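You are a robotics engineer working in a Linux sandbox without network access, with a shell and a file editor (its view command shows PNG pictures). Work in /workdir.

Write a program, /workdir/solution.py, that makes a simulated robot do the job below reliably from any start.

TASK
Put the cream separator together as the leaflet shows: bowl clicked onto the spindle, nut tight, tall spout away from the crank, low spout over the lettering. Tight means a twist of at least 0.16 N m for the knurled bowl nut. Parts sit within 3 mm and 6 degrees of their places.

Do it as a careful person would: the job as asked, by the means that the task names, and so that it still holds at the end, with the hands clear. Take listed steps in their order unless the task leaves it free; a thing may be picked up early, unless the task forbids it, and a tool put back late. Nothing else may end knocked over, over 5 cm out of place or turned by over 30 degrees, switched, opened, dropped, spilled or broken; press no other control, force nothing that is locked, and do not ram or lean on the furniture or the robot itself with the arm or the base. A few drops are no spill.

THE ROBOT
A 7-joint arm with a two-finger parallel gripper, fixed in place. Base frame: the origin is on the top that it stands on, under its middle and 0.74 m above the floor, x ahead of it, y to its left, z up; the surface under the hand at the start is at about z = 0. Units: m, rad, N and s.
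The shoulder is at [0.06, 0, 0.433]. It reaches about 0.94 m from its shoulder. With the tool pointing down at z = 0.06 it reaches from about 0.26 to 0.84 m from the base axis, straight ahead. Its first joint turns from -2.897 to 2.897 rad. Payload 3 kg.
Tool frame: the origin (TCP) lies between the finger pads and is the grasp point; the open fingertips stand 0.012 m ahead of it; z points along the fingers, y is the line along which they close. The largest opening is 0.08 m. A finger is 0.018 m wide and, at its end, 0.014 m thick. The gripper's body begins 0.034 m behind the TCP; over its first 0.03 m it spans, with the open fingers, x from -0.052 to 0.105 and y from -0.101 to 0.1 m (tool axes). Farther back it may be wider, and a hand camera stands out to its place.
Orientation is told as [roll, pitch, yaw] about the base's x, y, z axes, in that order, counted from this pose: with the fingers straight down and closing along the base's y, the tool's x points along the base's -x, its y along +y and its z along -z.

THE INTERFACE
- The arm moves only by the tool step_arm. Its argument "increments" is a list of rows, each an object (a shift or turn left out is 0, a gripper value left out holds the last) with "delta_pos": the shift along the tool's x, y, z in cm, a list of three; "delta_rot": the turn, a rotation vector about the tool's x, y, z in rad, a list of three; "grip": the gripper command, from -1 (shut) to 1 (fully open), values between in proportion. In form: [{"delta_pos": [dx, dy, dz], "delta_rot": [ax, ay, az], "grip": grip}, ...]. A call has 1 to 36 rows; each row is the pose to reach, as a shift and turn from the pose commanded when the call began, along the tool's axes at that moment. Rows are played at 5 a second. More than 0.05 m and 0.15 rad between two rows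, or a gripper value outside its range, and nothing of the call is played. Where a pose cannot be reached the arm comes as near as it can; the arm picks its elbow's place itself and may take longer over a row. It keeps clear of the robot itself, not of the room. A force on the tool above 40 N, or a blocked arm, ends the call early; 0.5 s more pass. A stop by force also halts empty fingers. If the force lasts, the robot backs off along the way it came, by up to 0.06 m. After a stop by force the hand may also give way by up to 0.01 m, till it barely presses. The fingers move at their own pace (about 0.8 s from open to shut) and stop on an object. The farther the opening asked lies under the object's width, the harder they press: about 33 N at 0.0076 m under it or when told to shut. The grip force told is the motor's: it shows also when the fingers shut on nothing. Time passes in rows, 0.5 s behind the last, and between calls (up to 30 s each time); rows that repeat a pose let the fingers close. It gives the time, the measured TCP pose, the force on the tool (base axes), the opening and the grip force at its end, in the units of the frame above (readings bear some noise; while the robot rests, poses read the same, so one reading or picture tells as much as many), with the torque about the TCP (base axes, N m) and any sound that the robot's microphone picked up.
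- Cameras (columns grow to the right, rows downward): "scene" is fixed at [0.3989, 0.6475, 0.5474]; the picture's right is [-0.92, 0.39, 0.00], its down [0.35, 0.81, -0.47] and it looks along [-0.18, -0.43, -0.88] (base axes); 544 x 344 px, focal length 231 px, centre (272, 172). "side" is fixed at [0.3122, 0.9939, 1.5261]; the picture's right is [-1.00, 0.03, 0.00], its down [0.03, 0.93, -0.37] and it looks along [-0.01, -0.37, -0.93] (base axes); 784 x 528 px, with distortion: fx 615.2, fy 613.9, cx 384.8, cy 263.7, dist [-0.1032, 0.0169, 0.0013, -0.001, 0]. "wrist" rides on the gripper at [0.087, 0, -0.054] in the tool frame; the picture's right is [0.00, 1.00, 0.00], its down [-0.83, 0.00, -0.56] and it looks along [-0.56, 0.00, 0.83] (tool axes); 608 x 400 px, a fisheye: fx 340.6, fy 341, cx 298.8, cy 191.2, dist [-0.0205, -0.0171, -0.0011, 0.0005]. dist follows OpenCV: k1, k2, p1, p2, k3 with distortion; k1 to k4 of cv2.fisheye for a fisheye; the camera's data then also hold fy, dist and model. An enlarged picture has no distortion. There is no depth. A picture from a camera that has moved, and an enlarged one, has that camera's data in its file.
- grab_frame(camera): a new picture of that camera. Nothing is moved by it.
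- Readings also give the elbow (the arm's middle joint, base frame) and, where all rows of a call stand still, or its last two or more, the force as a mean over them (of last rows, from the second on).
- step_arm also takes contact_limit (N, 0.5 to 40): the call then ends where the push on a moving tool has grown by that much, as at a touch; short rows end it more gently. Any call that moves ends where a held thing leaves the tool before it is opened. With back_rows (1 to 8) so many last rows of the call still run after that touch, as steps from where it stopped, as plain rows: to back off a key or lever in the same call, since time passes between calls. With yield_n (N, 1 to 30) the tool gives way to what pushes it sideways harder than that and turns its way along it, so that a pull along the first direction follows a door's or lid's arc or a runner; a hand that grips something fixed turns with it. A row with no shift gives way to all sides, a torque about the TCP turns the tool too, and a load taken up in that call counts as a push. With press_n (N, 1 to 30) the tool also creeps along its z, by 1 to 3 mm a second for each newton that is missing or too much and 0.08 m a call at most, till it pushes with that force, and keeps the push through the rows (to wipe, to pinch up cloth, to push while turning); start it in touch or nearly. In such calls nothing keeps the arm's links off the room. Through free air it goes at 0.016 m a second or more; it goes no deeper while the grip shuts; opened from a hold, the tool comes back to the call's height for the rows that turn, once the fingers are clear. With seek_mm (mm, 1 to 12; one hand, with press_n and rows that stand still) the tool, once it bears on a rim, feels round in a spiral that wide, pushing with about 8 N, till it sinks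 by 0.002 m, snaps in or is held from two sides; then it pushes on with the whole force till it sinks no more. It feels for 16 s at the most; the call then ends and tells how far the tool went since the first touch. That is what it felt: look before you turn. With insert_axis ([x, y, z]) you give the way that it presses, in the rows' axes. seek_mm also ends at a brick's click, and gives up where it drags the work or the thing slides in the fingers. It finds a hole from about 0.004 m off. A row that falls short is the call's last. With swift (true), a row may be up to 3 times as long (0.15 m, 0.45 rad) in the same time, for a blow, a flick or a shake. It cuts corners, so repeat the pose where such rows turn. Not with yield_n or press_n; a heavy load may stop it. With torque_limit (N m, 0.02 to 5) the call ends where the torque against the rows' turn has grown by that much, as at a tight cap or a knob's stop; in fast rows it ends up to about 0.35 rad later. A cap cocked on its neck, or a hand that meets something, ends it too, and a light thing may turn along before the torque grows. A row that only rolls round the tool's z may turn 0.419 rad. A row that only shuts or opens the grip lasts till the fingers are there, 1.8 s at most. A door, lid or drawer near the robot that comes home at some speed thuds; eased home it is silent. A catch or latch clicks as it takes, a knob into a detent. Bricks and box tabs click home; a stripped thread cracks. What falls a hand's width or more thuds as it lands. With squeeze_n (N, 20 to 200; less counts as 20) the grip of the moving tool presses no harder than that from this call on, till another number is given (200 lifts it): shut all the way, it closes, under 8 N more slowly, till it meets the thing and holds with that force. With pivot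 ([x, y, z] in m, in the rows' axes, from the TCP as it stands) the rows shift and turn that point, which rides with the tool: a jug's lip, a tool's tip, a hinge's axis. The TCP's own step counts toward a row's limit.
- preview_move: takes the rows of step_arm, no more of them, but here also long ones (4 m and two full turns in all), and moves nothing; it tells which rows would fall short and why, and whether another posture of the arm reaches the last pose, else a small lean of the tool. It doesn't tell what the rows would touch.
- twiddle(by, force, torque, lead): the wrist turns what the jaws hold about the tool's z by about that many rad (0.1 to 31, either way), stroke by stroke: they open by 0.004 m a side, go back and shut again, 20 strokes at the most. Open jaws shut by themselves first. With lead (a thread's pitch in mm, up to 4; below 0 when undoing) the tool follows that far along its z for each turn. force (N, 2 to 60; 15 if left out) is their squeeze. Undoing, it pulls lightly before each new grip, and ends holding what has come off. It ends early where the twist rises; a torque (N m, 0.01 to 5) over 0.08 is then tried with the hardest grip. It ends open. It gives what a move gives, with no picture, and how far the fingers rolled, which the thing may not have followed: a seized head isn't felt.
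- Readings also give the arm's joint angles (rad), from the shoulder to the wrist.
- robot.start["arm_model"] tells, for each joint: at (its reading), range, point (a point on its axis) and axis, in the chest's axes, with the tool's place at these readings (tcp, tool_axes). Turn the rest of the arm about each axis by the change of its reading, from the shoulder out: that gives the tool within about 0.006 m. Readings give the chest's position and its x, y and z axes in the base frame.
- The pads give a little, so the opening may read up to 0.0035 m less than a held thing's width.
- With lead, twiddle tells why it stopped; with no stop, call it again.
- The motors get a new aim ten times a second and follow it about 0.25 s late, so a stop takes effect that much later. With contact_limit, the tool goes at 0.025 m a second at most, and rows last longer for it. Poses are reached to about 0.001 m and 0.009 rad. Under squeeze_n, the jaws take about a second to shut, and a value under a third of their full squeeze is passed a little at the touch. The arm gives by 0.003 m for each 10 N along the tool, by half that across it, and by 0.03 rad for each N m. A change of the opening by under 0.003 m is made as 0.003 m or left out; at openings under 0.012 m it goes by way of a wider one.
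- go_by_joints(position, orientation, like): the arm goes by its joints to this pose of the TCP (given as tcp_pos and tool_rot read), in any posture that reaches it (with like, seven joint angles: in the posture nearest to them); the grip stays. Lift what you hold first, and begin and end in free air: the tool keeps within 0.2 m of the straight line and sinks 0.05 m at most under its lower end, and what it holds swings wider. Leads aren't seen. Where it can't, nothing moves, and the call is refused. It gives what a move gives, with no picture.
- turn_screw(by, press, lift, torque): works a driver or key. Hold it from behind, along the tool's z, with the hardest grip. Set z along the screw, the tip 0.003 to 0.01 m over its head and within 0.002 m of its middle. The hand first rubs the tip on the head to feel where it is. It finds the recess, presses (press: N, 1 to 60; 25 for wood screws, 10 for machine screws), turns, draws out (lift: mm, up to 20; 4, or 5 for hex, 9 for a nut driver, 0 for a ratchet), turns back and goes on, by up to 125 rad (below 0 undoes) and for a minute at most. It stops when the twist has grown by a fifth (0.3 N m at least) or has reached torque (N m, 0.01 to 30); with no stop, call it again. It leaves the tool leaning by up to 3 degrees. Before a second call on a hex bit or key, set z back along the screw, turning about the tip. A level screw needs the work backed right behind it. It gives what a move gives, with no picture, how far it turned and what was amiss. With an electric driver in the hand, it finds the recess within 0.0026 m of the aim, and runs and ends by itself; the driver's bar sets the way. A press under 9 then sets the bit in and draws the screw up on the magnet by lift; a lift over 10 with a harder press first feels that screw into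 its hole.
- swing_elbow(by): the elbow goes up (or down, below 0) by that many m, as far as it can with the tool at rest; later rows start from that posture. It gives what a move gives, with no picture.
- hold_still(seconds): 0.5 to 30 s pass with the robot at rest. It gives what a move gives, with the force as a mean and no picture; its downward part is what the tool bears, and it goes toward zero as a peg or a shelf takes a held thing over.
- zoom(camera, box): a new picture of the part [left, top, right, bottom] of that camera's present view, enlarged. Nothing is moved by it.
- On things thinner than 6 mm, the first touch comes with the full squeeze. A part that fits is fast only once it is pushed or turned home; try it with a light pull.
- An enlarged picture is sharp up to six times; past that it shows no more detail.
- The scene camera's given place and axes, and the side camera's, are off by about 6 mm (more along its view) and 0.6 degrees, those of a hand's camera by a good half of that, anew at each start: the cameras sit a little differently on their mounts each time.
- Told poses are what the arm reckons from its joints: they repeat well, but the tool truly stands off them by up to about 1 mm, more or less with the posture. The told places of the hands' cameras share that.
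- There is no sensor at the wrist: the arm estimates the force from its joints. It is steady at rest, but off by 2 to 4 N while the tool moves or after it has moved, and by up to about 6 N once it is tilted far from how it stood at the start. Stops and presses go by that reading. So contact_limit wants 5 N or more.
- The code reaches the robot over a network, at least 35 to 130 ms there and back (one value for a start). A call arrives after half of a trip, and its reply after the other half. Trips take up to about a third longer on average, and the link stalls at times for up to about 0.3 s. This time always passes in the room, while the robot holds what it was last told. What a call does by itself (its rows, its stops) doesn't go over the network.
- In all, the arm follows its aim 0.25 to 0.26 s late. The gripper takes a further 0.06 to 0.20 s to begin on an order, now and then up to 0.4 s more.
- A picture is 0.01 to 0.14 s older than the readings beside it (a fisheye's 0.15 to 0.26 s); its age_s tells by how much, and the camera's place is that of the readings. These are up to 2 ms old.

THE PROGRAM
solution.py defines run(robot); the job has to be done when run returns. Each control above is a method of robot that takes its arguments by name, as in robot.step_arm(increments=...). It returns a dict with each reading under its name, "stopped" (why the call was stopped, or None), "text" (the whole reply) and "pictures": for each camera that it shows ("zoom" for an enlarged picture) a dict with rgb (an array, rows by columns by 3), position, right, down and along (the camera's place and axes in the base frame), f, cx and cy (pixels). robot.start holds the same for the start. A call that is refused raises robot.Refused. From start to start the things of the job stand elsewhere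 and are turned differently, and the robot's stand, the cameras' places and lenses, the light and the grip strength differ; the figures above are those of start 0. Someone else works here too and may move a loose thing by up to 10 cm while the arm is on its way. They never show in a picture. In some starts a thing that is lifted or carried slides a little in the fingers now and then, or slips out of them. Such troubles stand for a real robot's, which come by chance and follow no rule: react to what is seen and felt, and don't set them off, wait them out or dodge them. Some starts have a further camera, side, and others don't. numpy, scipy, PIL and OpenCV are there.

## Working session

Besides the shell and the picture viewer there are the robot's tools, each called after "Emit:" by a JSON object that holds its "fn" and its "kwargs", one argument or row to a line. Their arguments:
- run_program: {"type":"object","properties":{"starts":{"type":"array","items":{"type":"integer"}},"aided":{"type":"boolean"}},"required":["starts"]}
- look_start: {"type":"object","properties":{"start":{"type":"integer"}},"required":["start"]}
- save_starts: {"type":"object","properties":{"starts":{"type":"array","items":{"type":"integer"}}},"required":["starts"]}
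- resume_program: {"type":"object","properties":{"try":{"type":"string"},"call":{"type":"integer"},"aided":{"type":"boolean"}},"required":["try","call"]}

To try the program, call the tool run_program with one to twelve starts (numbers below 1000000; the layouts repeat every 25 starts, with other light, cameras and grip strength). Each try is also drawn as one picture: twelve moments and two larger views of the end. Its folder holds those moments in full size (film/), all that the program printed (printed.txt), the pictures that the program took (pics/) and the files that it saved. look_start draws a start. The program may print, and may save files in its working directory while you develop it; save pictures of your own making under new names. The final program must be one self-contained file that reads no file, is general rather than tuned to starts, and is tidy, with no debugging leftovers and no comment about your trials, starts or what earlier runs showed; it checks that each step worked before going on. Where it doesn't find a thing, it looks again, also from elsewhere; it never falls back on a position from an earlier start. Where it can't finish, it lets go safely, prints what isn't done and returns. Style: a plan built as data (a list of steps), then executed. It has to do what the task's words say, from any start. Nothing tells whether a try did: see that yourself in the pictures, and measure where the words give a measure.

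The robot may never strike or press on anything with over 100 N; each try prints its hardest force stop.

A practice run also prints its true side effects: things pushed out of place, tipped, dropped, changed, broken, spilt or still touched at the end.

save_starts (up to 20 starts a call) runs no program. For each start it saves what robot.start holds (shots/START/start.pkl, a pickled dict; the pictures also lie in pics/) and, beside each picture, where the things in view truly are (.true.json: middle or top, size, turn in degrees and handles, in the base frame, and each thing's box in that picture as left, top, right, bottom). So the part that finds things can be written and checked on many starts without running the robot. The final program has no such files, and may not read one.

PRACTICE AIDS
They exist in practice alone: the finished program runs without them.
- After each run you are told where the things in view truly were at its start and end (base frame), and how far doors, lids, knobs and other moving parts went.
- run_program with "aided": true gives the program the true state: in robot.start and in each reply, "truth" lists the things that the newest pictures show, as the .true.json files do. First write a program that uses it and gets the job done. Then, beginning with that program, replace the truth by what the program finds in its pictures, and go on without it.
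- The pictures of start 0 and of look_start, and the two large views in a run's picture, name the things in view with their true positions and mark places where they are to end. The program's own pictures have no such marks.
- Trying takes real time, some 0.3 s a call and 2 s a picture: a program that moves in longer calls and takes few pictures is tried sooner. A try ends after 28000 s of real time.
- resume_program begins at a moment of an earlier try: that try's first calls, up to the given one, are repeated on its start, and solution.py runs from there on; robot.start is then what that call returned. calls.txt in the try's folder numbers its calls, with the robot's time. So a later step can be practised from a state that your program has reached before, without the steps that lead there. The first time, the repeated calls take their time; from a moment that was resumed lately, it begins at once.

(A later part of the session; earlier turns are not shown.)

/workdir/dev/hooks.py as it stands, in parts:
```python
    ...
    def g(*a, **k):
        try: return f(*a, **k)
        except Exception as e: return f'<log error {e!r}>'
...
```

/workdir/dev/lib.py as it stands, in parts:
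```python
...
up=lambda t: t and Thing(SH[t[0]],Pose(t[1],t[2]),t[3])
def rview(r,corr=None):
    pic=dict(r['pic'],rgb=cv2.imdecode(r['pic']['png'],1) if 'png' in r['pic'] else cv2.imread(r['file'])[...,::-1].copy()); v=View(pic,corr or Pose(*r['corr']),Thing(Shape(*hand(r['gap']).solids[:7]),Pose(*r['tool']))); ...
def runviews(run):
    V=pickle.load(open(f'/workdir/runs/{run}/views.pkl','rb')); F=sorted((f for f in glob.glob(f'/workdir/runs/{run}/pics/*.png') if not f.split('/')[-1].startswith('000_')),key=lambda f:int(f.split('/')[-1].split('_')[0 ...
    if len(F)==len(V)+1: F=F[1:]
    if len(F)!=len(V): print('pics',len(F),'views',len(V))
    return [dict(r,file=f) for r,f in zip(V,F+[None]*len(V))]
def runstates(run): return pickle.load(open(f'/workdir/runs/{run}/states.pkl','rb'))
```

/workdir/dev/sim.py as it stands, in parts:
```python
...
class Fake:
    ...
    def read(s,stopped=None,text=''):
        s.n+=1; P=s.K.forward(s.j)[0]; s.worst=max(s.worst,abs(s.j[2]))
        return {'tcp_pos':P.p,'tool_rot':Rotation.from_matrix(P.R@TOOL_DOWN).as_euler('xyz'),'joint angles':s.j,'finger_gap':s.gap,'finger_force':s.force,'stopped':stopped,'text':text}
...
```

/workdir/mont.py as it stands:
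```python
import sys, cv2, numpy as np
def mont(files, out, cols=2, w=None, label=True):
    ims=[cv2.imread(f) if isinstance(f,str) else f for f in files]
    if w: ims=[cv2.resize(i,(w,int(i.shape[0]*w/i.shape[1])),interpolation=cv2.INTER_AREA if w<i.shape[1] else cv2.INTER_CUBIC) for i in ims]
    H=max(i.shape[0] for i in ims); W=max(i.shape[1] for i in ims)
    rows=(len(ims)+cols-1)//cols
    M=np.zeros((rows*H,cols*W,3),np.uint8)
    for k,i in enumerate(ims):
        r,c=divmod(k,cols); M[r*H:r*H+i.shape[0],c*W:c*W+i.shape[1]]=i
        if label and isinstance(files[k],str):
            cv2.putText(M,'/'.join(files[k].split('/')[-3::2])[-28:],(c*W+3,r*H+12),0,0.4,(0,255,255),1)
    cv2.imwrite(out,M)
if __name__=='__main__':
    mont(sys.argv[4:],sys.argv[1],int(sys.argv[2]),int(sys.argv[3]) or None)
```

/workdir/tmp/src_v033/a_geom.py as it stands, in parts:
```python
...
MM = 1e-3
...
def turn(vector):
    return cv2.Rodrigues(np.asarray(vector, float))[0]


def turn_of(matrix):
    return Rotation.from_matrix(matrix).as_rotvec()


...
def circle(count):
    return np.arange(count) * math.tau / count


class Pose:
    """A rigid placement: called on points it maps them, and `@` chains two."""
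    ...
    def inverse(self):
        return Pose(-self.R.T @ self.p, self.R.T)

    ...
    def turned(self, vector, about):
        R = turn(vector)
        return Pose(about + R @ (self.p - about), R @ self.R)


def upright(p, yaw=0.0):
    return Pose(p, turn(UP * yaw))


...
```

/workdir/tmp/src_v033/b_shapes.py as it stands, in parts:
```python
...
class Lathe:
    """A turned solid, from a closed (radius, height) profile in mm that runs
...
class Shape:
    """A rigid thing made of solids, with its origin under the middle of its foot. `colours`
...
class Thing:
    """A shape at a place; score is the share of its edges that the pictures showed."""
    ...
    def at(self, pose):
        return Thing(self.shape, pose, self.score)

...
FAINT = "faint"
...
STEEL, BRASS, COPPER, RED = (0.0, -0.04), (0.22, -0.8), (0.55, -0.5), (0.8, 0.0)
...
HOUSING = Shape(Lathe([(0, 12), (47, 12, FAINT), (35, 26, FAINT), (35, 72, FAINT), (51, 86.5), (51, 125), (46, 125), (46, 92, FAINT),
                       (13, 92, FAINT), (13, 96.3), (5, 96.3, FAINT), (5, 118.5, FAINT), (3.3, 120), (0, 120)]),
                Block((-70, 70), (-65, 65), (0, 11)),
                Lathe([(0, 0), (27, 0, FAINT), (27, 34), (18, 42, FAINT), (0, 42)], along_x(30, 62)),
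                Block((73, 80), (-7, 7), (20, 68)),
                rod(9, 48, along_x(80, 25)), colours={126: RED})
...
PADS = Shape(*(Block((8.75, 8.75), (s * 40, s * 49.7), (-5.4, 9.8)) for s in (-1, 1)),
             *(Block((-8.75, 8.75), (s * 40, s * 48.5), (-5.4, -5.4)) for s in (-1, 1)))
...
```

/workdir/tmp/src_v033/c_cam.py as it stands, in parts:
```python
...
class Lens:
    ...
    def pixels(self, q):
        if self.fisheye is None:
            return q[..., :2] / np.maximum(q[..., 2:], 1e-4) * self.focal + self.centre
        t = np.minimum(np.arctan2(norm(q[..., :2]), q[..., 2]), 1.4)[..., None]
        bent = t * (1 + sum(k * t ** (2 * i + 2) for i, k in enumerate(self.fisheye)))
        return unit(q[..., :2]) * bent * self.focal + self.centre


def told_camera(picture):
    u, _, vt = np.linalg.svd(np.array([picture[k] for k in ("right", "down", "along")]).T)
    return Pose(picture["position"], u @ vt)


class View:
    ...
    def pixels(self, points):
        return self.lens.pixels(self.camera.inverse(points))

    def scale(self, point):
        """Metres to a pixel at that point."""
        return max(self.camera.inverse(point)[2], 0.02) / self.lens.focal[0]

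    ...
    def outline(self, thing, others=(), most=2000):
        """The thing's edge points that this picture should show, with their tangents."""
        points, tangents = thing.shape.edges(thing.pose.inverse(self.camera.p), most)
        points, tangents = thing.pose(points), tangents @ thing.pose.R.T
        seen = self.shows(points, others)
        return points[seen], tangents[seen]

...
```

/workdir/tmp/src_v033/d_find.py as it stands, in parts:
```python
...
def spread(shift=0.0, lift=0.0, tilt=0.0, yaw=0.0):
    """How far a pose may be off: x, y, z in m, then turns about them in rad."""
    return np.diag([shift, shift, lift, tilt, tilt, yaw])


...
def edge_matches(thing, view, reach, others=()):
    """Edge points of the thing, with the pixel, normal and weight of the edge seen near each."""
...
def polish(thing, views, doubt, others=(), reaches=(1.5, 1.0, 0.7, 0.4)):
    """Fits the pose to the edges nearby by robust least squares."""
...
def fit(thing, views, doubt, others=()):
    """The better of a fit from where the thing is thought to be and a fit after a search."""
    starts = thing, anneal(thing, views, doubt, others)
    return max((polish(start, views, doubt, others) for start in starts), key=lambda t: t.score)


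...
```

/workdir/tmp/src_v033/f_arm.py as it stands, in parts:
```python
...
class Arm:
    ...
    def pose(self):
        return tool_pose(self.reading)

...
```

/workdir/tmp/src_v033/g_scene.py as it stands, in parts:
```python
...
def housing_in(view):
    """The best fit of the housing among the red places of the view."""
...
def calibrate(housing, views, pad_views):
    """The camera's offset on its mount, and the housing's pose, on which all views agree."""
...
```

```bash
cd /workdir
grep -n "def runviews" -A22 dev/*.py | cut -c1-220 | head -50; cat src/c_cam.py | sed -n 40,117p
```

```text
dev/lib.py:49:def runviews(run):
dev/lib.py-50-    V=pickle.load(open(f'/workdir/runs/{run}/views.pkl','rb')); F=sorted((f for f in glob.glob(f'/workdir/runs/{run}/pics/*.png') if not f.split('/')[-1].startswith('000_')),key=lambda f:int(f.split('/')[-1
dev/lib.py-51-    if len(F)==len(V)+1: F=F[1:]
dev/lib.py-52-    if len(F)!=len(V): print('pics',len(F),'views',len(V))
dev/lib.py-53-    return [dict(r,file=f) for r,f in zip(V,F+[None]*len(V))]
dev/lib.py-54-def runstates(run): return pickle.load(open(f'/workdir/runs/{run}/states.pkl','rb'))
        self.gradient = [cv2.Sobel(smooth, -1, dx, 1 - dx) / 8 for dx in (1, 0)]

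    @cached_property
    def edge_distance(self):
        """Per direction, each pixel's distance in quarter pixels to the nearest edge that runs that way."""
        gx, gy = self.gradient
        xx, yy, xy = (gx * gx).mean(2), (gy * gy).mean(2), (gx * gy).mean(2)
        size = np.sqrt(xx + yy)
        xx, yy, xy = (cv2.GaussianBlur(a, (0, 0), 1.0) for a in (xx, yy, xy))
        normal = np.arctan2(2 * xy, xx - yy) / 2
        floor = max(0.005, 2.6 * np.percentile(size, 25))
        dx, dy = (np.int16(np.minimum(size / floor, 300) * 100 * f(normal)) for f in (np.cos, np.sin))
        edges = cv2.Canny(dx, dy, 100, 180, L2gradient=True) > 0
        maps = []
        for k in range(self.DIRECTIONS):
            off = abs(wrap(2 * (normal - k * math.pi / self.DIRECTIONS))) / 2
            distance = cv2.distanceTransform(np.uint8(~(edges & (off < 0.27))), cv2.DIST_L2, 3)
            maps.append(np.pad(np.uint8(np.minimum(distance, 63) * 4 + 0.5)[1:-1, 1:-1], 1, constant_values=255))
        return np.array(maps)

    def pixels(self, points):
        return self.lens.pixels(self.camera.inverse(points))

    def scale(self, point):
        """Metres to a pixel at that point."""
        return max(self.camera.inverse(point)[2], 0.02) / self.lens.focal[0]

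    def within(self, uv, border=3):
        return ((uv > border) & (uv < self.lens.size - border)).all(-1)

    def shows(self, points, others=()):
        seen = self.within(self.pixels(points)) & ~self.gripper.hides(points, self.camera.p)
        middle = points.mean(0) if len(points) else self.camera.p
        spread = norm(points - middle).max(initial=0)
        ray = unit(self.camera.p - middle)
        for other in others:
            if norm(np.cross(other.middle - middle, ray)) < other.shape.radius + spread:
                seen &= ~other.hides(points, self.camera.p)
        return seen

    def outline(self, thing, others=(), most=2000):
        """The thing's edge points that this picture should show, with their tangents."""
        points, tangents = thing.shape.edges(thing.pose.inverse(self.camera.p), most)
        points, tangents = thing.pose(points), tangents @ thing.pose.R.T
        seen = self.shows(points, others)
        return points[seen], tangents[seen]

    def normals(self, points, tangents):
        run = unit(self.pixels(points + 1e-4 * tangents) - self.pixels(points))
        return np.stack([-run[..., 1], run[..., 0]], -1)

    def lookup(self, image, points, *lead):
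        uv = np.clip(self.pixels(points) + 0.5, 0, self.lens.size - 1).astype(int)
        return image[(*lead, uv[..., 1], uv[..., 0])]

    def agreement(self, points, normals, tolerance):
        """From 0 to 1: how near each point is to an edge of the right direction."""
        direction = np.rint(np.arctan2(normals[..., 1], normals[..., 0]) * self.DIRECTIONS / math.pi).astype(int)
        miss = self.lookup(self.edge_distance, points, direction % self.DIRECTIONS) / 4
        width = max(1.3, tolerance / self.scale(points.reshape(-1, 3)[0]))
        return np.exp(-0.5 * (miss / width) ** 2)

    def colour_miss(self, points, colour):
        return norm(np.median(self.lookup(self.tint, points), -2) - colour)

    def nearest_edges(self, uv, normals, reach):
        """Along each normal: the offset of the best edge within reach (pixels), and its weight."""
        steps = np.arange(-reach, reach + 0.01, 0.5)
        grid = np.float32(uv[:, None] + steps[:, None] * normals[:, None])
        gx, gy = (cv2.remap(g, grid[..., 0], grid[..., 1], cv2.INTER_CUBIC) for g in self.gradient)
        nx, ny = normals.T[:, :, None, None]
        across, along = norm(gx * nx + gy * ny), norm(gy * nx - gx * ny)
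        left, mid, right = across[:, :-2], across[:, 1:-1], across[:, 2:]
        clear = np.maximum(mid - 1.5 * along[:, 1:-1], 0) * (mid > left) * (mid >= right)
        weight = clear / (clear + 0.03) * np.exp(-1.4 * (steps[1:-1] / reach) ** 2)
        offset = steps[1:-1] + 0.25 * (left - right) / np.minimum(left - 2 * mid + right, -1e-9)
        best = np.arange(len(uv)), weight.argmax(1)
        return np.clip(offset[best], -reach, reach), weight[best]
```

```bash
cd /workdir; sed -n 55,70p dev/lib.py | cut -c1-260; cat > tmp/v01.py <<'E'
exec(open('/workdir/tmp/at.py').read())
import sys
NUT2 = Shape(Lathe([(7.3, 0), (15.8, 0), (15.8, 15), (6, 15), (6, 1.3, FAINT)]), colours={16: BRASS}, rests=(0, 90))
BORE = Shape(Lathe([(7.3, 0), (15.8, 0,FAINT), (15.8, 15,FAINT), (6, 15), (6, 1.3)]))
runs=sorted(r.split('/')[-1] for r in glob.glob('/workdir/runs/03[123]_start*'))
for run in runs:
    out=[]
    for r in runviews(run):
        fs=[f for f in r.get('fits',[]) if f['result'][0]=='NUT' and f['who'] in('inspect',)]
        if not fs or not r['file']: continue
        v=rview(r); t=up(fs[-1]['result'])
        s=[]
        for shape in (NUT2,BORE):
          for flip in (0,1):
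            a=Thing(shape,t.pose.turned(t.pose.R[:,1]*math.pi*flip,t.middle))
            s.append(polish(a,[v],spread(.001,.001,.02,.0)).score)
        out.append(f"{r['call']}:t{math.degrees(t.pose.tilt):.0f} {s[0]:.2f}/{s[1]:.2f} {s[2]:.2f}/{s[3]:.2f}")
    print(run,' | '.join(out),flush=True)
E
OMP_NUM_THREADS=1 python3 tmp/v01.py
```

```text
031_start20 237:t0 0.78/0.56 0.66/0.50
031_start21 448:t0 0.80/0.58 0.68/0.52
031_start22 
031_start23 239:t0 0.79/0.56 0.64/0.49
031_start24 245:t0 0.77/0.58 0.62/0.49
031_start51 294:t0 0.79/0.54 0.69/0.52
031_start56 275:t0 0.78/0.57 0.67/0.51
031_start58 270:t31 0.77/0.58 0.66/0.53
031_start64 
031_start65 240:t0 0.78/0.53 0.64/0.50 | 243:t2 0.75/0.53 0.73/0.48 | 267:t1 0.80/0.55 0.68/0.51
031_start68 328:t0 0.79/0.56 0.68/0.51
031_start69 
032_start45 235:t0 0.79/0.54 0.67/0.51
032_start46 427:t0 0.78/0.59 0.70/0.51
032_start47 386:t0 0.74/0.59 0.60/0.47
032_start50 321:t1 0.73/0.49 0.58/0.40 | 331:t0 0.73/0.54 0.58/0.44
032_start52 247:t0 0.80/0.55 0.66/0.50
032_start53 397:t0 0.79/0.55 0.68/0.50
032_start59 386:t27 0.50/0.46 0.29/0.26 | 394:t0 0.81/0.56 0.70/0.48
032_start61 228:t0 0.77/0.54 0.64/0.48
032_start63 249:t2 0.74/0.57 0.66/0.44 | 271:t0 0.79/0.54 0.67/0.47
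032_start67 253:t2 0.76/0.55 0.70/0.48 | 257:t0 0.78/0.55 0.65/0.50
032_start89 239:t0 0.80/0.56 0.64/0.51
032_start94 255:t0 0.78/0.58 0.72/0.50
033_start114 235:t0 0.80/0.54 0.67/0.50
033_start119 276:t1 0.79/0.57 0.67/0.49
033_start70 231:t0 0.80/0.55 0.67/0.47 | 244:t0 0.69/0.80 0.62/0.71 | 258:t0 0.71/0.81 0.66/0.73 | 280:t3 0.67/0.76 0.62/0.67 | 302:t0 0.69/0.78 0.64/0.73 | 325:t1 0.68/0.76 0.63/0.71
033_start71 413:t0 0.79/0.58 0.68/0.50
033_start72 320:t1 0.78/0.52 0.65/0.50
033_start75 284:t0 0.79/0.54 0.71/0.51
033_start76 317:t0 0.78/0.57 0.67/0.49
033_start81 258:t0 0.78/0.56 0.67/0.49
033_start82 230:t0 0.79/0.53 0.69/0.50
033_start83 270:t31 0.79/0.61 0.69/0.51
033_start87 258:t0 0.79/0.55 0.63/0.52
033_start90 261:t1 0.72/0.53 0.70/0.46 | 284:t0 0.80/0.57 0.65/0.51
```

```bash
cd /workdir; cat > tmp/v02.py <<'E'
exec(open('/workdir/tmp/at.py').read())
run='033_start75'
R=[r for r in runviews(run) if r['call']<26]
for r in R: print(r['call'], r['file'].split('/')[-1], np.round(r['tool'][0],3), [ (f['who'],round(f['result'][3],2)) for f in r.get('fits',[])])
E
OMP_NUM_THREADS=1 python3 tmp/v02.py; head -24 runs/033_start75/printed.txt | cut -c1-170
```

```text
3 003_wrist.png [0.158 0.503 0.516] []
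5 006_zoom.png [0.332 0.326 0.324] []
6 007_zoom.png [0.332 0.326 0.324] []
8 009_zoom.png [0.149 0.374 0.311] []
10 012_zoom.png [0.292 0.417 0.309] []
11 013_zoom.png [0.292 0.417 0.309] []
13 015_zoom.png [0.244 0.283 0.473] []
15 018_zoom.png [0.353 0.299 0.311] []
16 019_zoom.png [0.353 0.299 0.311] []
18 021_zoom.png [0.263 0.358 0.311] []
20 024_zoom.png [0.292 0.412 0.312] []
21 025_zoom.png [0.292 0.412 0.312] []
25 031_wrist.png [-0.027  0.471  0.496] [('find_leaflet', np.float64(0.6)), ('find_leaflet', np.float64(0.56)), ('find_leaflet', np.float64(0.53)), ('find_leaflet', np.float64(0.61)), ('find_leaflet', np.float64(0.58))]
    #1 step1  t0.8 p[195.5 423.4 299.4] e[0.0 0.0 0.0]r0 j0.07,0.00 F[-0.1 -0.1 0.0] g80.1/0 
    #2 go_b0  t3.2 p[157.6 503.2 516.0] e[-0.0 0.4 0.1]r7 j0.17,-0.02 F[-0.7 -0.8 0.1] g80.1/0 
    #4 go_b0  t7.1 p[332.4 325.5 323.7] e[0.3 0.1 0.5]r7 j0.07,0.57 F[-0.3 -0.3 1.0] g80.1/0 
    #7 go_b0  t10.0 p[149.4 374.2 310.7] e[-0.3 0.2 -0.5]r6 j0.08,0.03 F[0.6 -0.9 0.3] g80.1/0 
    #9 go_b0  t13.5 p[292.5 417.1 309.4] e[-0.1 -0.4 0.4]r3 j0.04,-0.01 F[-0.5 -1.0 1.0] g80.1/0 
    #12 go_b0  t16.6 p[244.0 282.6 472.9] e[-0.1 -0.2 -0.1]r2 j0.04,0.03 F[0.2 0.8 -0.5] g80.1/0 
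    #14 go_b0  t19.8 p[353.4 298.7 311.1] e[0.2 0.1 0.0]r5 j0.06,0.02 F[-0.3 -1.9 0.7] g80.1/0 
    #17 go_b0  t22.9 p[262.7 358.1 311.2] e[-0.3 0.7 -0.0]r3 j0.08,-0.65 F[-1.0 -1.2 0.2] g80.1/0 
    #19 go_b0  t27.2 p[292.2 412.0 311.8] e[0.0 -0.2 -0.2]r5 j-0.06,0.01 F[0.5 -0.1 -0.6] g80.1/0 
  find_housing (108.7s): [0.254 0.363 0.011] 2.351 corr [-2.6 2.0 -2.0] [-4.1 9.9 8.9]
    #22 step3  t33.4 p[7.8 -60.6 410.4] e[-0.1 -1.0 0.9]r5 j-0.04,-0.00 F[-0.3 0.3 -1.8] g80.1/0 
    #23 step18  t37.7 p[193.1 30.5 453.6] e[-0.8 -0.1 -0.3]r7 j0.24,0.07 F[0.5 0.3 -0.2] g80.1/0 
    #24 step10  t40.3 p[274.2 123.8 485.2] e[-0.5 -0.4 -0.2]r6 j0.37,0.10 F[0.1 -2.6 0.6] g80.1/0 
  find_leaflet@25: LEAFLET [345.1 234.9 -14.5] tilt 1.2 yaw 5 s0.60 moved [1.6 -0.6 2.6]
  find_leaflet@25: LEAFLET [265.3 232.3 -16.3] tilt 0.1 yaw 4 s0.56 moved [-0.9 0.7 0.7]
  find_leaflet@25: LEAFLET [426.2 241.8 -13.9] tilt 0.9 yaw 5 s0.53 moved [-0.6 1.0 3.1]
  find_leaflet@25: LEAFLET [346.8 234.5 -14.1] tilt 1.1 yaw 5 s0.61 moved [-15.0 -0.4 3.0]
  find_leaflet@25: LEAFLET [346.2 238.6 -16.4] tilt 0.1 yaw 5 s0.58 moved [0.8 15.3 0.7]
    #26 step1  t46.4 p[274.0 123.5 485.2] e[-0.1 -0.3 -0.2]r4 j0.37,0.10 F[0.1 -2.5 0.8] g80.1/0 
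    #27 step6  t48.2 p[380.9 59.2 450.3] e[-0.4 0.2 -0.1]r5 j0.31,-0.08 F[-0.8 -0.4 0.7] g80.1/0 
    #29 step7  t50.8 p[238.4 -1.0 436.1] e[0.0 0.0 0.2]r4 j0.21,-0.04 F[0.7 -0.5 1.1] g80.1/0 
    #31 step11  t54.1 p[7.9 -6.0 436.6] e[-0.0 -0.7 0.3]r5 j0.02,0.01 F[0.4 -1.1 0.9] g80.1/0 
    #33 step7  t56.7 p[-227.3 -6.9 437.3] e[0.1 -0.4 0.5]r8 j-0.31,-0.04 F[0.3 -0.8 0.8] g80.1/0 
    #35 step10  t59.8 p[-458.2 -1.1 437.6] e[0.7 -0.3 0.1]r3 j-0.52,0.07 F[-0.7 0.2 1.4] g80.1/0 
```

```bash
cd /workdir; grep -n "def rview" -A8 dev/*.py | cut -c1-260 | head -14; cat > tmp/v02.py <<'E'
exec(open('/workdir/tmp/at.py').read())
import sys
def calviews(run):
    R=[r for r in runviews(run) if not np.any(r['corr'][0])]
    first=[r for r in R if 'wrist' in r['file'].split('/')[-1]]; R=[r for r in R if r not in first] if False else R[len(first):]
    V=[];P=[];last=None
    for r in R:
        (P if last is not None and np.allclose(r['tool'][0],last) else V).append(rview(r)); last=r['tool'][0]
    return rview(first[-1]),V,P
if len(sys.argv)>1:
  for run in sys.argv[1:]:
    f,V,P=calviews(run); h=housing_in(f); print(run,h.pose.p,h.pose.yaw,h.pose.tilt,h.score)
    doubt = spread(0.006, 0.005, 0.015, 0.03)
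    h = max((h.at(upright(h.pose.p, h.pose.yaw + yaw)) for yaw in circle(4)), key=lambda turned: sum(fit(turned, [view], doubt).score for view in V[::2]))
    for v in V:
        a=fit(h,[v],doubt); print('  ',np.round(a.pose.p*1000,1),round(a.pose.yaw,3),round(a.pose.tilt,3),round(a.score,2))
    c,hh=calibrate(h,V,P); print(hh.pose.p,hh.pose.yaw,c.p,turn_of(c.R))
    for v in V:
        v.camera=v.told@c; a=fit(hh,[v],doubt); print('  ',np.round(a.pose.p*1000,1),round(a.pose.yaw,3),round(a.pose.tilt,3),round(a.score,2))
E
OMP_NUM_THREADS=1 python3 tmp/v02.py 033_start75 032_start50
```

```text
dev/lib.py:47:def rview(r,corr=None):
dev/lib.py-48-    pic=dict(r['pic'],rgb=cv2.imdecode(r['pic']['png'],1) if 'png' in r['pic'] else cv2.imread(r['file'])[...,::-1].copy()); v=View(pic,corr or Pose(*r['corr']),Thing(Shape(*hand(r['gap']).solids[:7]),Pose(*r['tool']))); v.rgb=pic['rgb']; v.rec=r
dev/lib.py-49-def runviews(run):
dev/lib.py-50-    V=pickle.load(open(f'/workdir/runs/{run}/views.pkl','rb')); F=sorted((f for f in glob.glob(f'/workdir/runs/{run}/pics/*.png') if not f.split('/')[-1].startswith('000_')),key=lambda f:int(f.split('/')[-1].split('_')[0]))
dev/lib.py-51-    if len(F)==len(V)+1: F=F[1:]
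dev/lib.py-52-    if len(F)!=len(V): print('pics',len(F),'views',len(V))
dev/lib.py-53-    return [dict(r,file=f) for r,f in zip(V,F+[None]*len(V))]
dev/lib.py-54-def runstates(run): return pickle.load(open(f'/workdir/runs/{run}/states.pkl','rb'))
033_start75 [0.261 0.358 0.013] -0.7870100064868021 0.0236976475704876 0.6587562958272466
   [250.  361.6   7.4] 2.363 0.013 0.76
   [254.5 363.1   6.7] 2.357 0.015 0.69
   [254.3 360.2   7.6] 2.36 0.018 0.74
   [259.6 358.5   5.4] 2.352 0.023 0.74
   [254.5 363.5   4.6] 2.358 0.014 0.74
   [258.3 362.7   8.4] 2.362 0.018 0.8
   [253.9 363.6   5.5] 2.361 0.001 0.67
[0.254 0.363 0.011] 2.3509818360157513 [-0.003  0.002 -0.002] [-0.004  0.01   0.009]
   [254.  361.9   9.3] 2.355 0.012 0.76
   [256.7 364.6  10.3] 2.355 0.017 0.69
   [253.9 363.7  10.1] 2.354 0.006 0.73
   [256.3 361.9   8.8] 2.35 0.009 0.74
   [251.8 363.1   8.2] 2.356 0.001 0.74
   [254.9 363.8  10.7] 2.354 0.01 0.8
   [254.4 360.5   8.4] 2.362 0.017 0.67
032_start50 [0.245 0.374 0.007] -2.3559627832336942 0.02461008390798618 0.5722869900456362
   [249.3 369.   10.7] 2.354 0.008 0.7
   [249.5 368.5   7.7] 2.361 0.009 0.69
   [245.8 362.7  10.2] 2.356 0.008 0.7
   [245.  361.2   7.6] 2.357 0.006 0.73
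   [250.1 360.1   8.1] 2.355 0.005 0.74
   [252.2 358.7  10.4] 2.353 0.009 0.72
   [256.  364.1   8.4] 2.357 0.007 0.66
[0.251 0.364 0.01 ] 2.357391554291861 [-0.001  0.001  0.001] [-0.005 -0.007 -0.004]
   [250.7 363.8   9.8] 2.357 0.001 0.7
   [252.4 364.    8.8] 2.359 0.004 0.69
   [251.1 363.8   9.8] 2.357 0.002 0.7
   [251.2 364.3   8.4] 2.356 0.003 0.73
   [250.7 364.3   9.7] 2.357 0.002 0.72
   [251.4 363.8   9.7] 2.357 0.002 0.72
   [250.9 363.6   9.4] 2.36 0.002 0.65
```

```bash
cd /workdir; cat > tmp/v03.py <<'E'
import sys; args=sys.argv[1:]; sys.argv=sys.argv[:1]
exec(open('/workdir/tmp/v02.py').read())
for run in args:
    f,V,P=calviews(run); h=housing_in(f)
    doubt = spread(0.006, 0.005, 0.015, 0.03)
    h = max((h.at(upright(h.pose.p, h.pose.yaw + yaw)) for yaw in circle(4)), key=lambda turned: sum(fit(turned, [view], doubt).score for view in V[::2]))
    c,hh=calibrate(h,V,[]); print(hh.pose.p*1000,hh.pose.yaw,c.p*1000,turn_of(c.R)*1000)
    ims=[]
    for v in P:
        v.camera=v.told@c; g=Thing(PADS,v.gripper.pose); v.gripper=g
        a=fit(g,[v],spread(0.001, 0.001, 0.003, 0.003)); b=fit(g,[v],spread(0.003, 0.003, 0.003, 0.003))
        print('  pad',np.round(g.pose.inverse(a.pose.p)*1000,1),round(a.score,2),np.round(g.pose.inverse(b.pose.p)*1000,1),round(b.score,2))
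    for v in V:
        v.camera=v.told@c; a=fit(hh,[v],doubt); print('  ',np.round(a.pose.p*1000,1),round(a.pose.yaw,3),round(a.pose.tilt,3),round(a.score,2), v.rec['pic'].get('age_s'))
E
OMP_NUM_THREADS=1 python3 tmp/v03.py 033_start75 032_start50
```

```text
[254.106 363.262  10.893] 2.3460080959683665 [-4.265  1.088 -2.707] [-7.052 13.974 15.139]
  pad [ 1.1 -1.  -0.6] 0.74 [ 1.1 -0.9 -0.6] 0.73
  pad [ 0.8 -1.8 -0.4] 0.73 [ 0.8 -1.8 -0.4] 0.74
  pad [ 0.9 -2.4 -0.4] 0.73 [ 1.  -2.3 -0.4] 0.74
  pad [ 1.3 -1.5 -0.2] 0.72 [ 1.3 -1.3 -0.2] 0.68
   [254.4 362.1   9.9] 2.349 0.016 0.76 0.246
   [256.7 364.8  11.1] 2.352 0.023 0.69 0.232
   [253.6 364.   10.6] 2.35 0.006 0.73 0.246
   [255.  362.6   9.5] 2.347 0.003 0.74 0.252
   [251.9 362.4   9.3] 2.348 0.01 0.74 0.236
   [254.8 364.2  11.5] 2.348 0.007 0.81 0.249
   [255.  360.7   9.1] 2.364 0.023 0.66 0.239
[250.968 363.936  10.621] 2.3571600329886078 [-1.272  1.655 -0.166] [-4.859 -7.28  -3.642]
  pad [ 0.2  0.  -1.5] 0.74 [ 0.3  0.  -1.5] 0.73
  pad [ 0.4 -0.3 -0.8] 0.76 [ 0.4 -0.2 -0.8] 0.75
  pad [ 0.3 -0.1 -1.1] 0.72 [ 0.3 -0.1 -1.1] 0.73
  pad [ 0.2  0.3 -0.8] 0.78 [ 0.3  0.2 -0.8] 0.78
   [251.  363.7  10.9] 2.357 0.001 0.7 0.257
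   [252.1 364.    9.8] 2.359 0.004 0.69 0.254
   [251.1 363.8  10.9] 2.357 0.002 0.7 0.235
   [251.1 364.    9.4] 2.356 0.003 0.73 0.245
   [250.7 364.3  10.6] 2.357 0.002 0.72 0.233
   [251.2 364.   10.8] 2.356 0.001 0.72 0.233
   [250.7 363.5  10.1] 2.352 0.005 0.67 0.228
```

```bash
cd /workdir; cat > tmp/v04.py <<'E'
import sys; args=sys.argv[1:]; sys.argv=sys.argv[:1]
exec(open('/workdir/tmp/v02.py').read())
for run in args:
    R=runviews(run); m0=None
    for r in R[:14]:
        m=Pose(*r['tool']).inverse@told_camera(r['pic']); m0=m0 or m; d=m0.inverse@m
        print(r['call'],np.round(d.p*1000,2),np.round(turn_of(d.R)*1000,2),r['pic'].get('f'),r['pic'].get('fy'),r['pic'].get('cx'),r['pic'].get('cy'))
    f,V,P=calviews(run); h=housing_in(f)
    S=runstates(run)[0]; hh=up(S['mat']); hh=Thing(HOUSING,hh.pose); ims=[]
    for k,v in enumerate(V+P):
        v.camera=v.told@Pose(*S['corr']); t=hh if v in V else Thing(PADS,v.gripper.pose)
        if v in P: v.gripper=t
        im=(255*(v.rgb[...,::-1]/255.)**0.7).astype(np.uint8).copy(); Pp,T=v.outline(t)
        for u in v.pixels(Pp): cv2.circle(im,(int(u[0]*8),int(u[1]*8)),8,(0,255,0),-1,cv2.LINE_AA,3)
        cv2.imwrite(f'/workdir/tmp/c{k:02d}.png',im)
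E
OMP_NUM_THREADS=1 python3 tmp/v04.py 033_start75; python3 mont.py tmp/m.png 4 480 tmp/c0[0-6].png tmp/c07.png tmp/c08.png tmp/c09.png tmp/c10.png
```

```text
3 [0. 0. 0.] [0. 0. 0.] 340.6 341.0 298.8 191.2
5 [ 0.52 -0.29 -0.03] [-2.9   4.31 -6.95] 886.5 None 306.4 389.2
6 [ 0.52 -0.29 -0.03] [-2.86  4.29 -7.27] 343.2 None 306.7 204.4
8 [0.27 0.87 0.21] [ 1.35  2.68 -2.75] 892.4 None 301.6 350.2
10 [ 0.39 -0.06  0.17] [-1.59 -1.03 -3.63] 743.2 None 367.1 542.4
11 [0.44 0.02 0.19] [-1.73 -0.97 -3.48] 343.2 None 306.7 204.4
13 [-0.09  0.51  0.15] [ 2.49  1.3  -3.18] 1132.1 None 340.5 658.4
15 [-0.19  0.19 -0.19] [ 3.67 -0.98 -4.85] 763.7 None 291.8 379.8
16 [-0.14  0.26 -0.14] [ 3.69 -1.16 -4.75] 343.2 None 306.7 204.4
18 [-0.03 -0.71  0.2 ] [ 2.17  1.85 -2.74] 833.3 None 301.8 282.8
20 [ 0.12 -0.24 -0.06] [ 2.62  4.9  -2.11] 808.1 None 231.6 520.1
21 [ 0.26 -0.21 -0.04] [ 2.64  4.89 -1.98] 343.2 None 306.7 204.4
25 [-0.56 -0.32 -0.08] [ 1.77  3.24 -3.73] 340.6 341.0 298.8 191.2
28 [-0.53 -0.45 -0.33] [-0.96  2.52 -5.  ] 476.8 None 307.9 374.9
```

View /workdir/tmp/m.png

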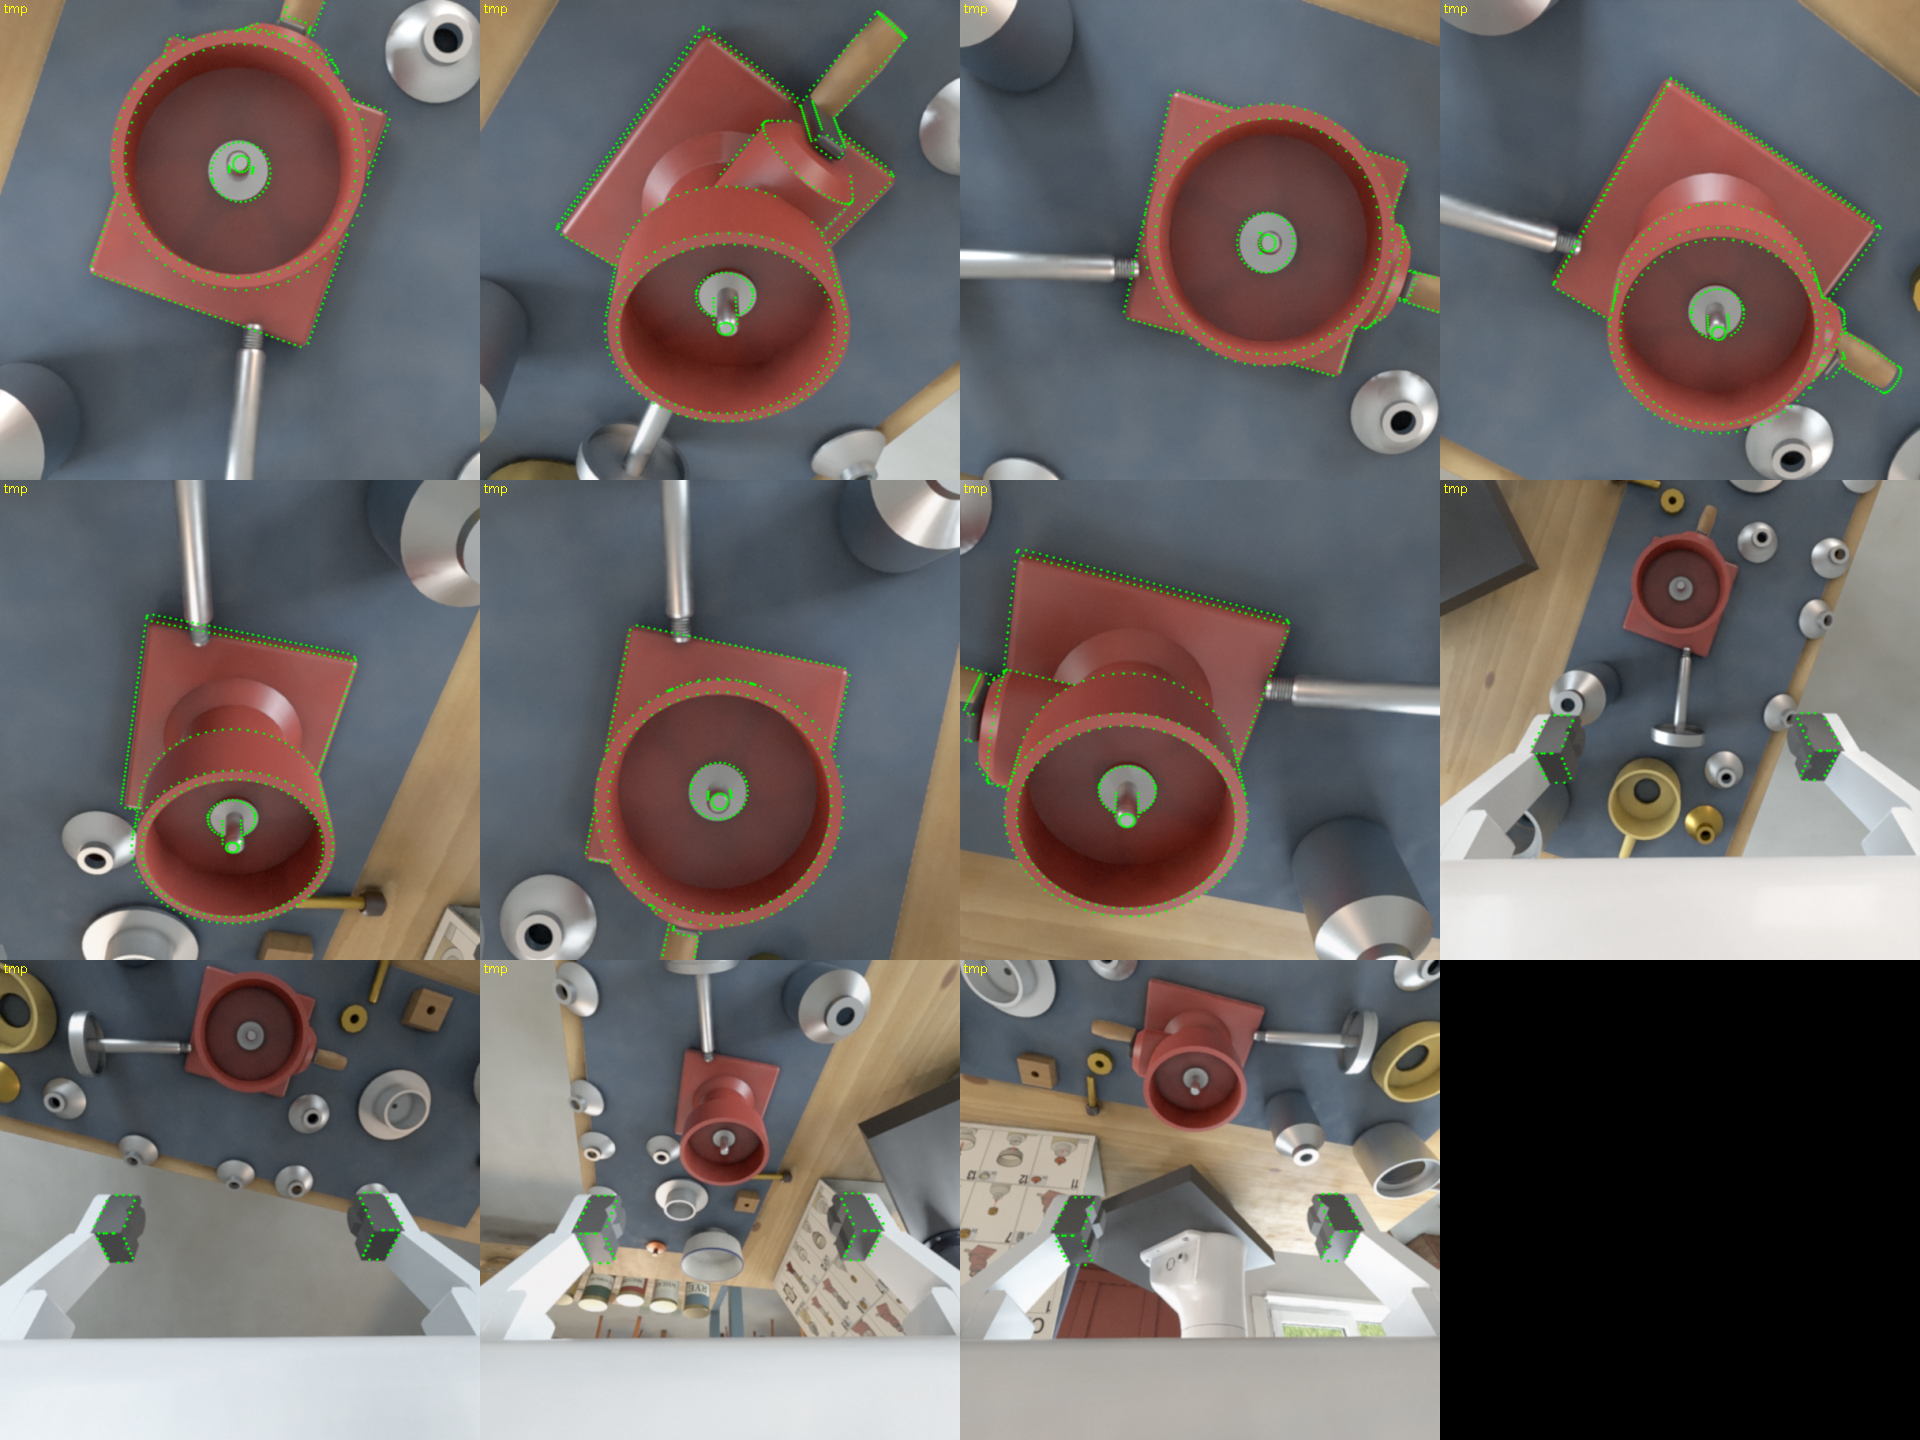

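```bash
cd /workdir; cat > tmp/v05.py <<'E'
import sys; args=sys.argv[1:]; sys.argv=sys.argv[:1]
exec(open('/workdir/tmp/v02.py').read())
for run in args:
    f,V,P=calviews(run); S=runstates(run)[0]; housing=Thing(HOUSING,up(S['mat']).pose)
    def matched(thing, view, off, error):
        alone = fit(thing, [view], off)
        points, uv, normals, weight = edge_matches(alone, view, 0.5 * MM)
        return view, thing, alone.pose.inverse(points), uv, normals * weight[:, None] * view.scale(thing.middle) / error
    matches = [matched(housing, view, spread(0.006, 0.005, 0.015, 0.03), 2 * MM) for view in V]
    for name,extra in (('plain',[0,0,0,0,0]),('z',[1,0,0,0,0]),('tilt',[0,1,1,0,0]),('focal',[0,0,0,1,0]),('scale',[0,0,0,0,1]),('all',[1,1,1,1,1]),('wide',[0,0,0,0,0])):
        doubt = np.r_[[0.004] * 3, [0.007] * 3, 0.02, 0.02, 0.001+0.01*extra[0], 0.1, 0.03*extra[1],0.03*extra[2],0.05*extra[3],0.05*extra[4]]
        if name=='wide': doubt[:6]*=10
        def misses(x):
            rows=[x]; x=x*doubt; c=Pose(x[:3], turn(x[3:6])); pose=upright([*(housing.pose.p[:2] + x[6:8]), 0.01 + x[8]], housing.pose.yaw + x[9]); pose=Pose(pose.p,turn([x[10],x[11],0])@pose.R)
            for view, thing, points, uv, normals in matches:
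                q=(view.told @ c).inverse(pose(points*(1+x[13])))*[1+x[12],1+x[12],1]
                rows.append(((view.lens.pixels(q) - uv) * normals).sum(1))
            return np.concatenate(rows)
        r=least_squares(misses,np.zeros(14)); print(run,name,round(r.cost,1),np.round(r.x*doubt*1000,1))
E
OMP_NUM_THREADS=1 python3 tmp/v05.py 033_start75 032_start50 033_start76; sed -i 's/^    f,V,P=calviews.*/    continue/' tmp/v04.py;  OMP_NUM_THREADS=1 python3 tmp/v04.py 032_start50 | head -8; grep -c . runs/033_start75/calls.txt; head -22 runs/033_start75/calls.txt | tr '\n' ';'; echo; head -22 runs/032_start50/calls.txt | tr '\n' ';'
```

```text
033_start75 plain 210.2 [-4.3  1.1 -2.8 -6.9 14.3 15.4 -0.2  0.2  1.  -5.   0.   0.   0.   0. ]
033_start75 z 209.7 [-4.3  1.1 -2.9 -7.  14.3 15.4 -0.2  0.2  1.1 -5.   0.   0.   0.   0. ]
033_start75 tilt 196.3 [-4.   1.1 -2.9 -7.2 13.4 14.7  0.5  0.1  1.  -5.1 -0.4 -8.2  0.   0. ]
033_start75 focal 210.2 [-4.3  1.  -2.4 -7.3 14.2 15.4 -0.2  0.2  1.  -5.   0.   0.  -1.5  0. ]
033_start75 scale 180.2 [ -4.1   0.9   0.4  -7.   13.8  15.    0.    0.1   2.2  -4.7   0.    0.    0.  -13.8]
033_start75 all 162.0 [ -4.    1.8  -3.5  -4.2  13.3  14.4   0.7   0.1   2.6  -5.2  -0.6  -7.7  14.  -15.8]
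033_start75 wide 204.3 [-4.4  1.1 -2.9 -7.1 14.5 15.8 -0.2  0.2  1.  -5.4  0.   0.   0.   0. ]
032_start50 plain 16.4 [-1.2  1.6 -0.  -4.9 -7.7 -3.5  0.  -0.   0.6 -0.1  0.   0.   0.   0. ]
032_start50 z 16.2 [-1.2  1.6 -0.1 -4.9 -7.7 -3.5  0.  -0.   0.6 -0.1  0.   0.   0.   0. ]
032_start50 tilt 14.5 [-1.1  1.6  0.  -5.  -8.1 -3.6  0.3 -0.   0.5  0.3 -0.2 -2.9  0.   0. ]
032_start50 focal 16.0 [-1.2  1.4  1.  -5.7 -7.7 -3.5  0.1 -0.   0.5 -0.   0.   0.  -3.6  0. ]
032_start50 scale 13.9 [-1.2  1.5  0.9 -4.9 -7.7 -3.5  0.   0.   0.9 -0.1  0.   0.   0.  -4. ]
032_start50 all 11.8 [-1.   1.6  0.9 -5.  -8.1 -3.6  0.3 -0.   0.9  0.2 -0.3 -2.6  0.  -4. ]
032_start50 wide 15.3 [-1.1  1.6 -0.  -5.  -7.8 -3.5  0.  -0.   0.6 -0.1  0.   0.   0.   0. ]
033_start76 plain 21.5 [-1.6 -1.1  1.8 -1.   5.4 -3.4  0.  -0.   0.3  1.4  0.   0.   0.   0. ]
033_start76 z 21.4 [-1.6 -1.1  1.8 -1.   5.4 -3.4  0.  -0.   0.4  1.4  0.   0.   0.   0. ]
033_start76 tilt 21.2 [-1.6 -1.1  1.8 -0.8  5.3 -3.3  0.  -0.1  0.4  1.1 -1.1  0.   0.   0. ]
033_start76 focal 21.4 [-1.6 -1.3  2.3 -1.4  5.4 -3.4  0.  -0.   0.3  1.4  0.   0.  -1.6  0. ]
033_start76 scale 20.7 [-1.6 -1.2  2.3 -1.   5.4 -3.5  0.  -0.   0.5  1.4  0.   0.   0.  -2.2]
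033_start76 all 20.2 [-1.6 -1.2  2.4 -0.9  5.3 -3.4  0.  -0.1  0.6  1.1 -1.2  0.2 -0.2 -2.5]
033_start76 wide 20.8 [-1.7 -1.2  1.8 -1.   5.6 -3.7 -0.  -0.   0.3  1.7  0.   0.   0.   0. ]
3 [0. 0. 0.] [0. 0. 0.] 340.6 341.0 298.8 191.2
5 [ 0.12  0.02 -0.68] [-1.3   1.61 -1.18] 875.7 None 345.3 437.8
6 [ 0.1   0.25 -0.67] [-1.31  1.66 -1.29] 342.0 None 305.6 204.8
8 [-0.07  0.9   0.37] [ 1.83  0.85 -0.28] 892.4 None 329.3 344.3
10 [ 0.13 -0.4  -0.2 ] [-2.21 -0.29  2.17] 769.8 None 306.2 564.5
11 [ 0.22 -0.45 -0.21] [-2.46 -0.39  2.26] 342.0 None 305.6 204.8
13 [-0.02 -0.07 -0.19] [-0.26  1.22  1.31] 1180.3 None 304.9 681.1
15 [ 0.29 -0.09 -0.4 ] [-0.96  0.81  1.98] 948.4 None 248.7 324.0
609
1 0.8 s step_arm;2 3.2 s go_by_joints;3 3.7 s grab_frame;4 7.1 s go_by_joints;5 7.6 s zoom;6 8.1 s zoom;7 10.0 s go_by_joints;8 10.5 s zoom;9 13.5 s go_by_joints;10 14.0 s zoom;11 14.5 s zoom;12 16.6 s go_by_joints;13 17.1 s zoom;14 19.8 s go_by_joints;15 20.3 s zoom;16 20.8 s zoom;17 22.9 s go_by_joints;18 23.3 s zoom;19 27.2 s go_by_joints;20 27.6 s zoom;21 28.2 s zoom;22 33.4 s step_arm;
1 0.8 s step_arm;2 2.9 s go_by_joints;3 3.4 s grab_frame;4 7.3 s go_by_joints;5 7.8 s zoom;6 8.3 s zoom;7 10.1 s go_by_joints;8 10.6 s zoom;9 13.3 s go_by_joints;10 13.8 s zoom;11 14.3 s zoom;12 16.4 s go_by_joints;13 16.9 s zoom;14 19.5 s go_by_joints;15 20.0 s zoom;16 20.5 s zoom;17 22.5 s go_by_joints;18 23.0 s zoom;19 26.8 s go_by_joints;20 27.2 s zoom;21 27.8 s zoom;22 34.2 s step_arm;
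```

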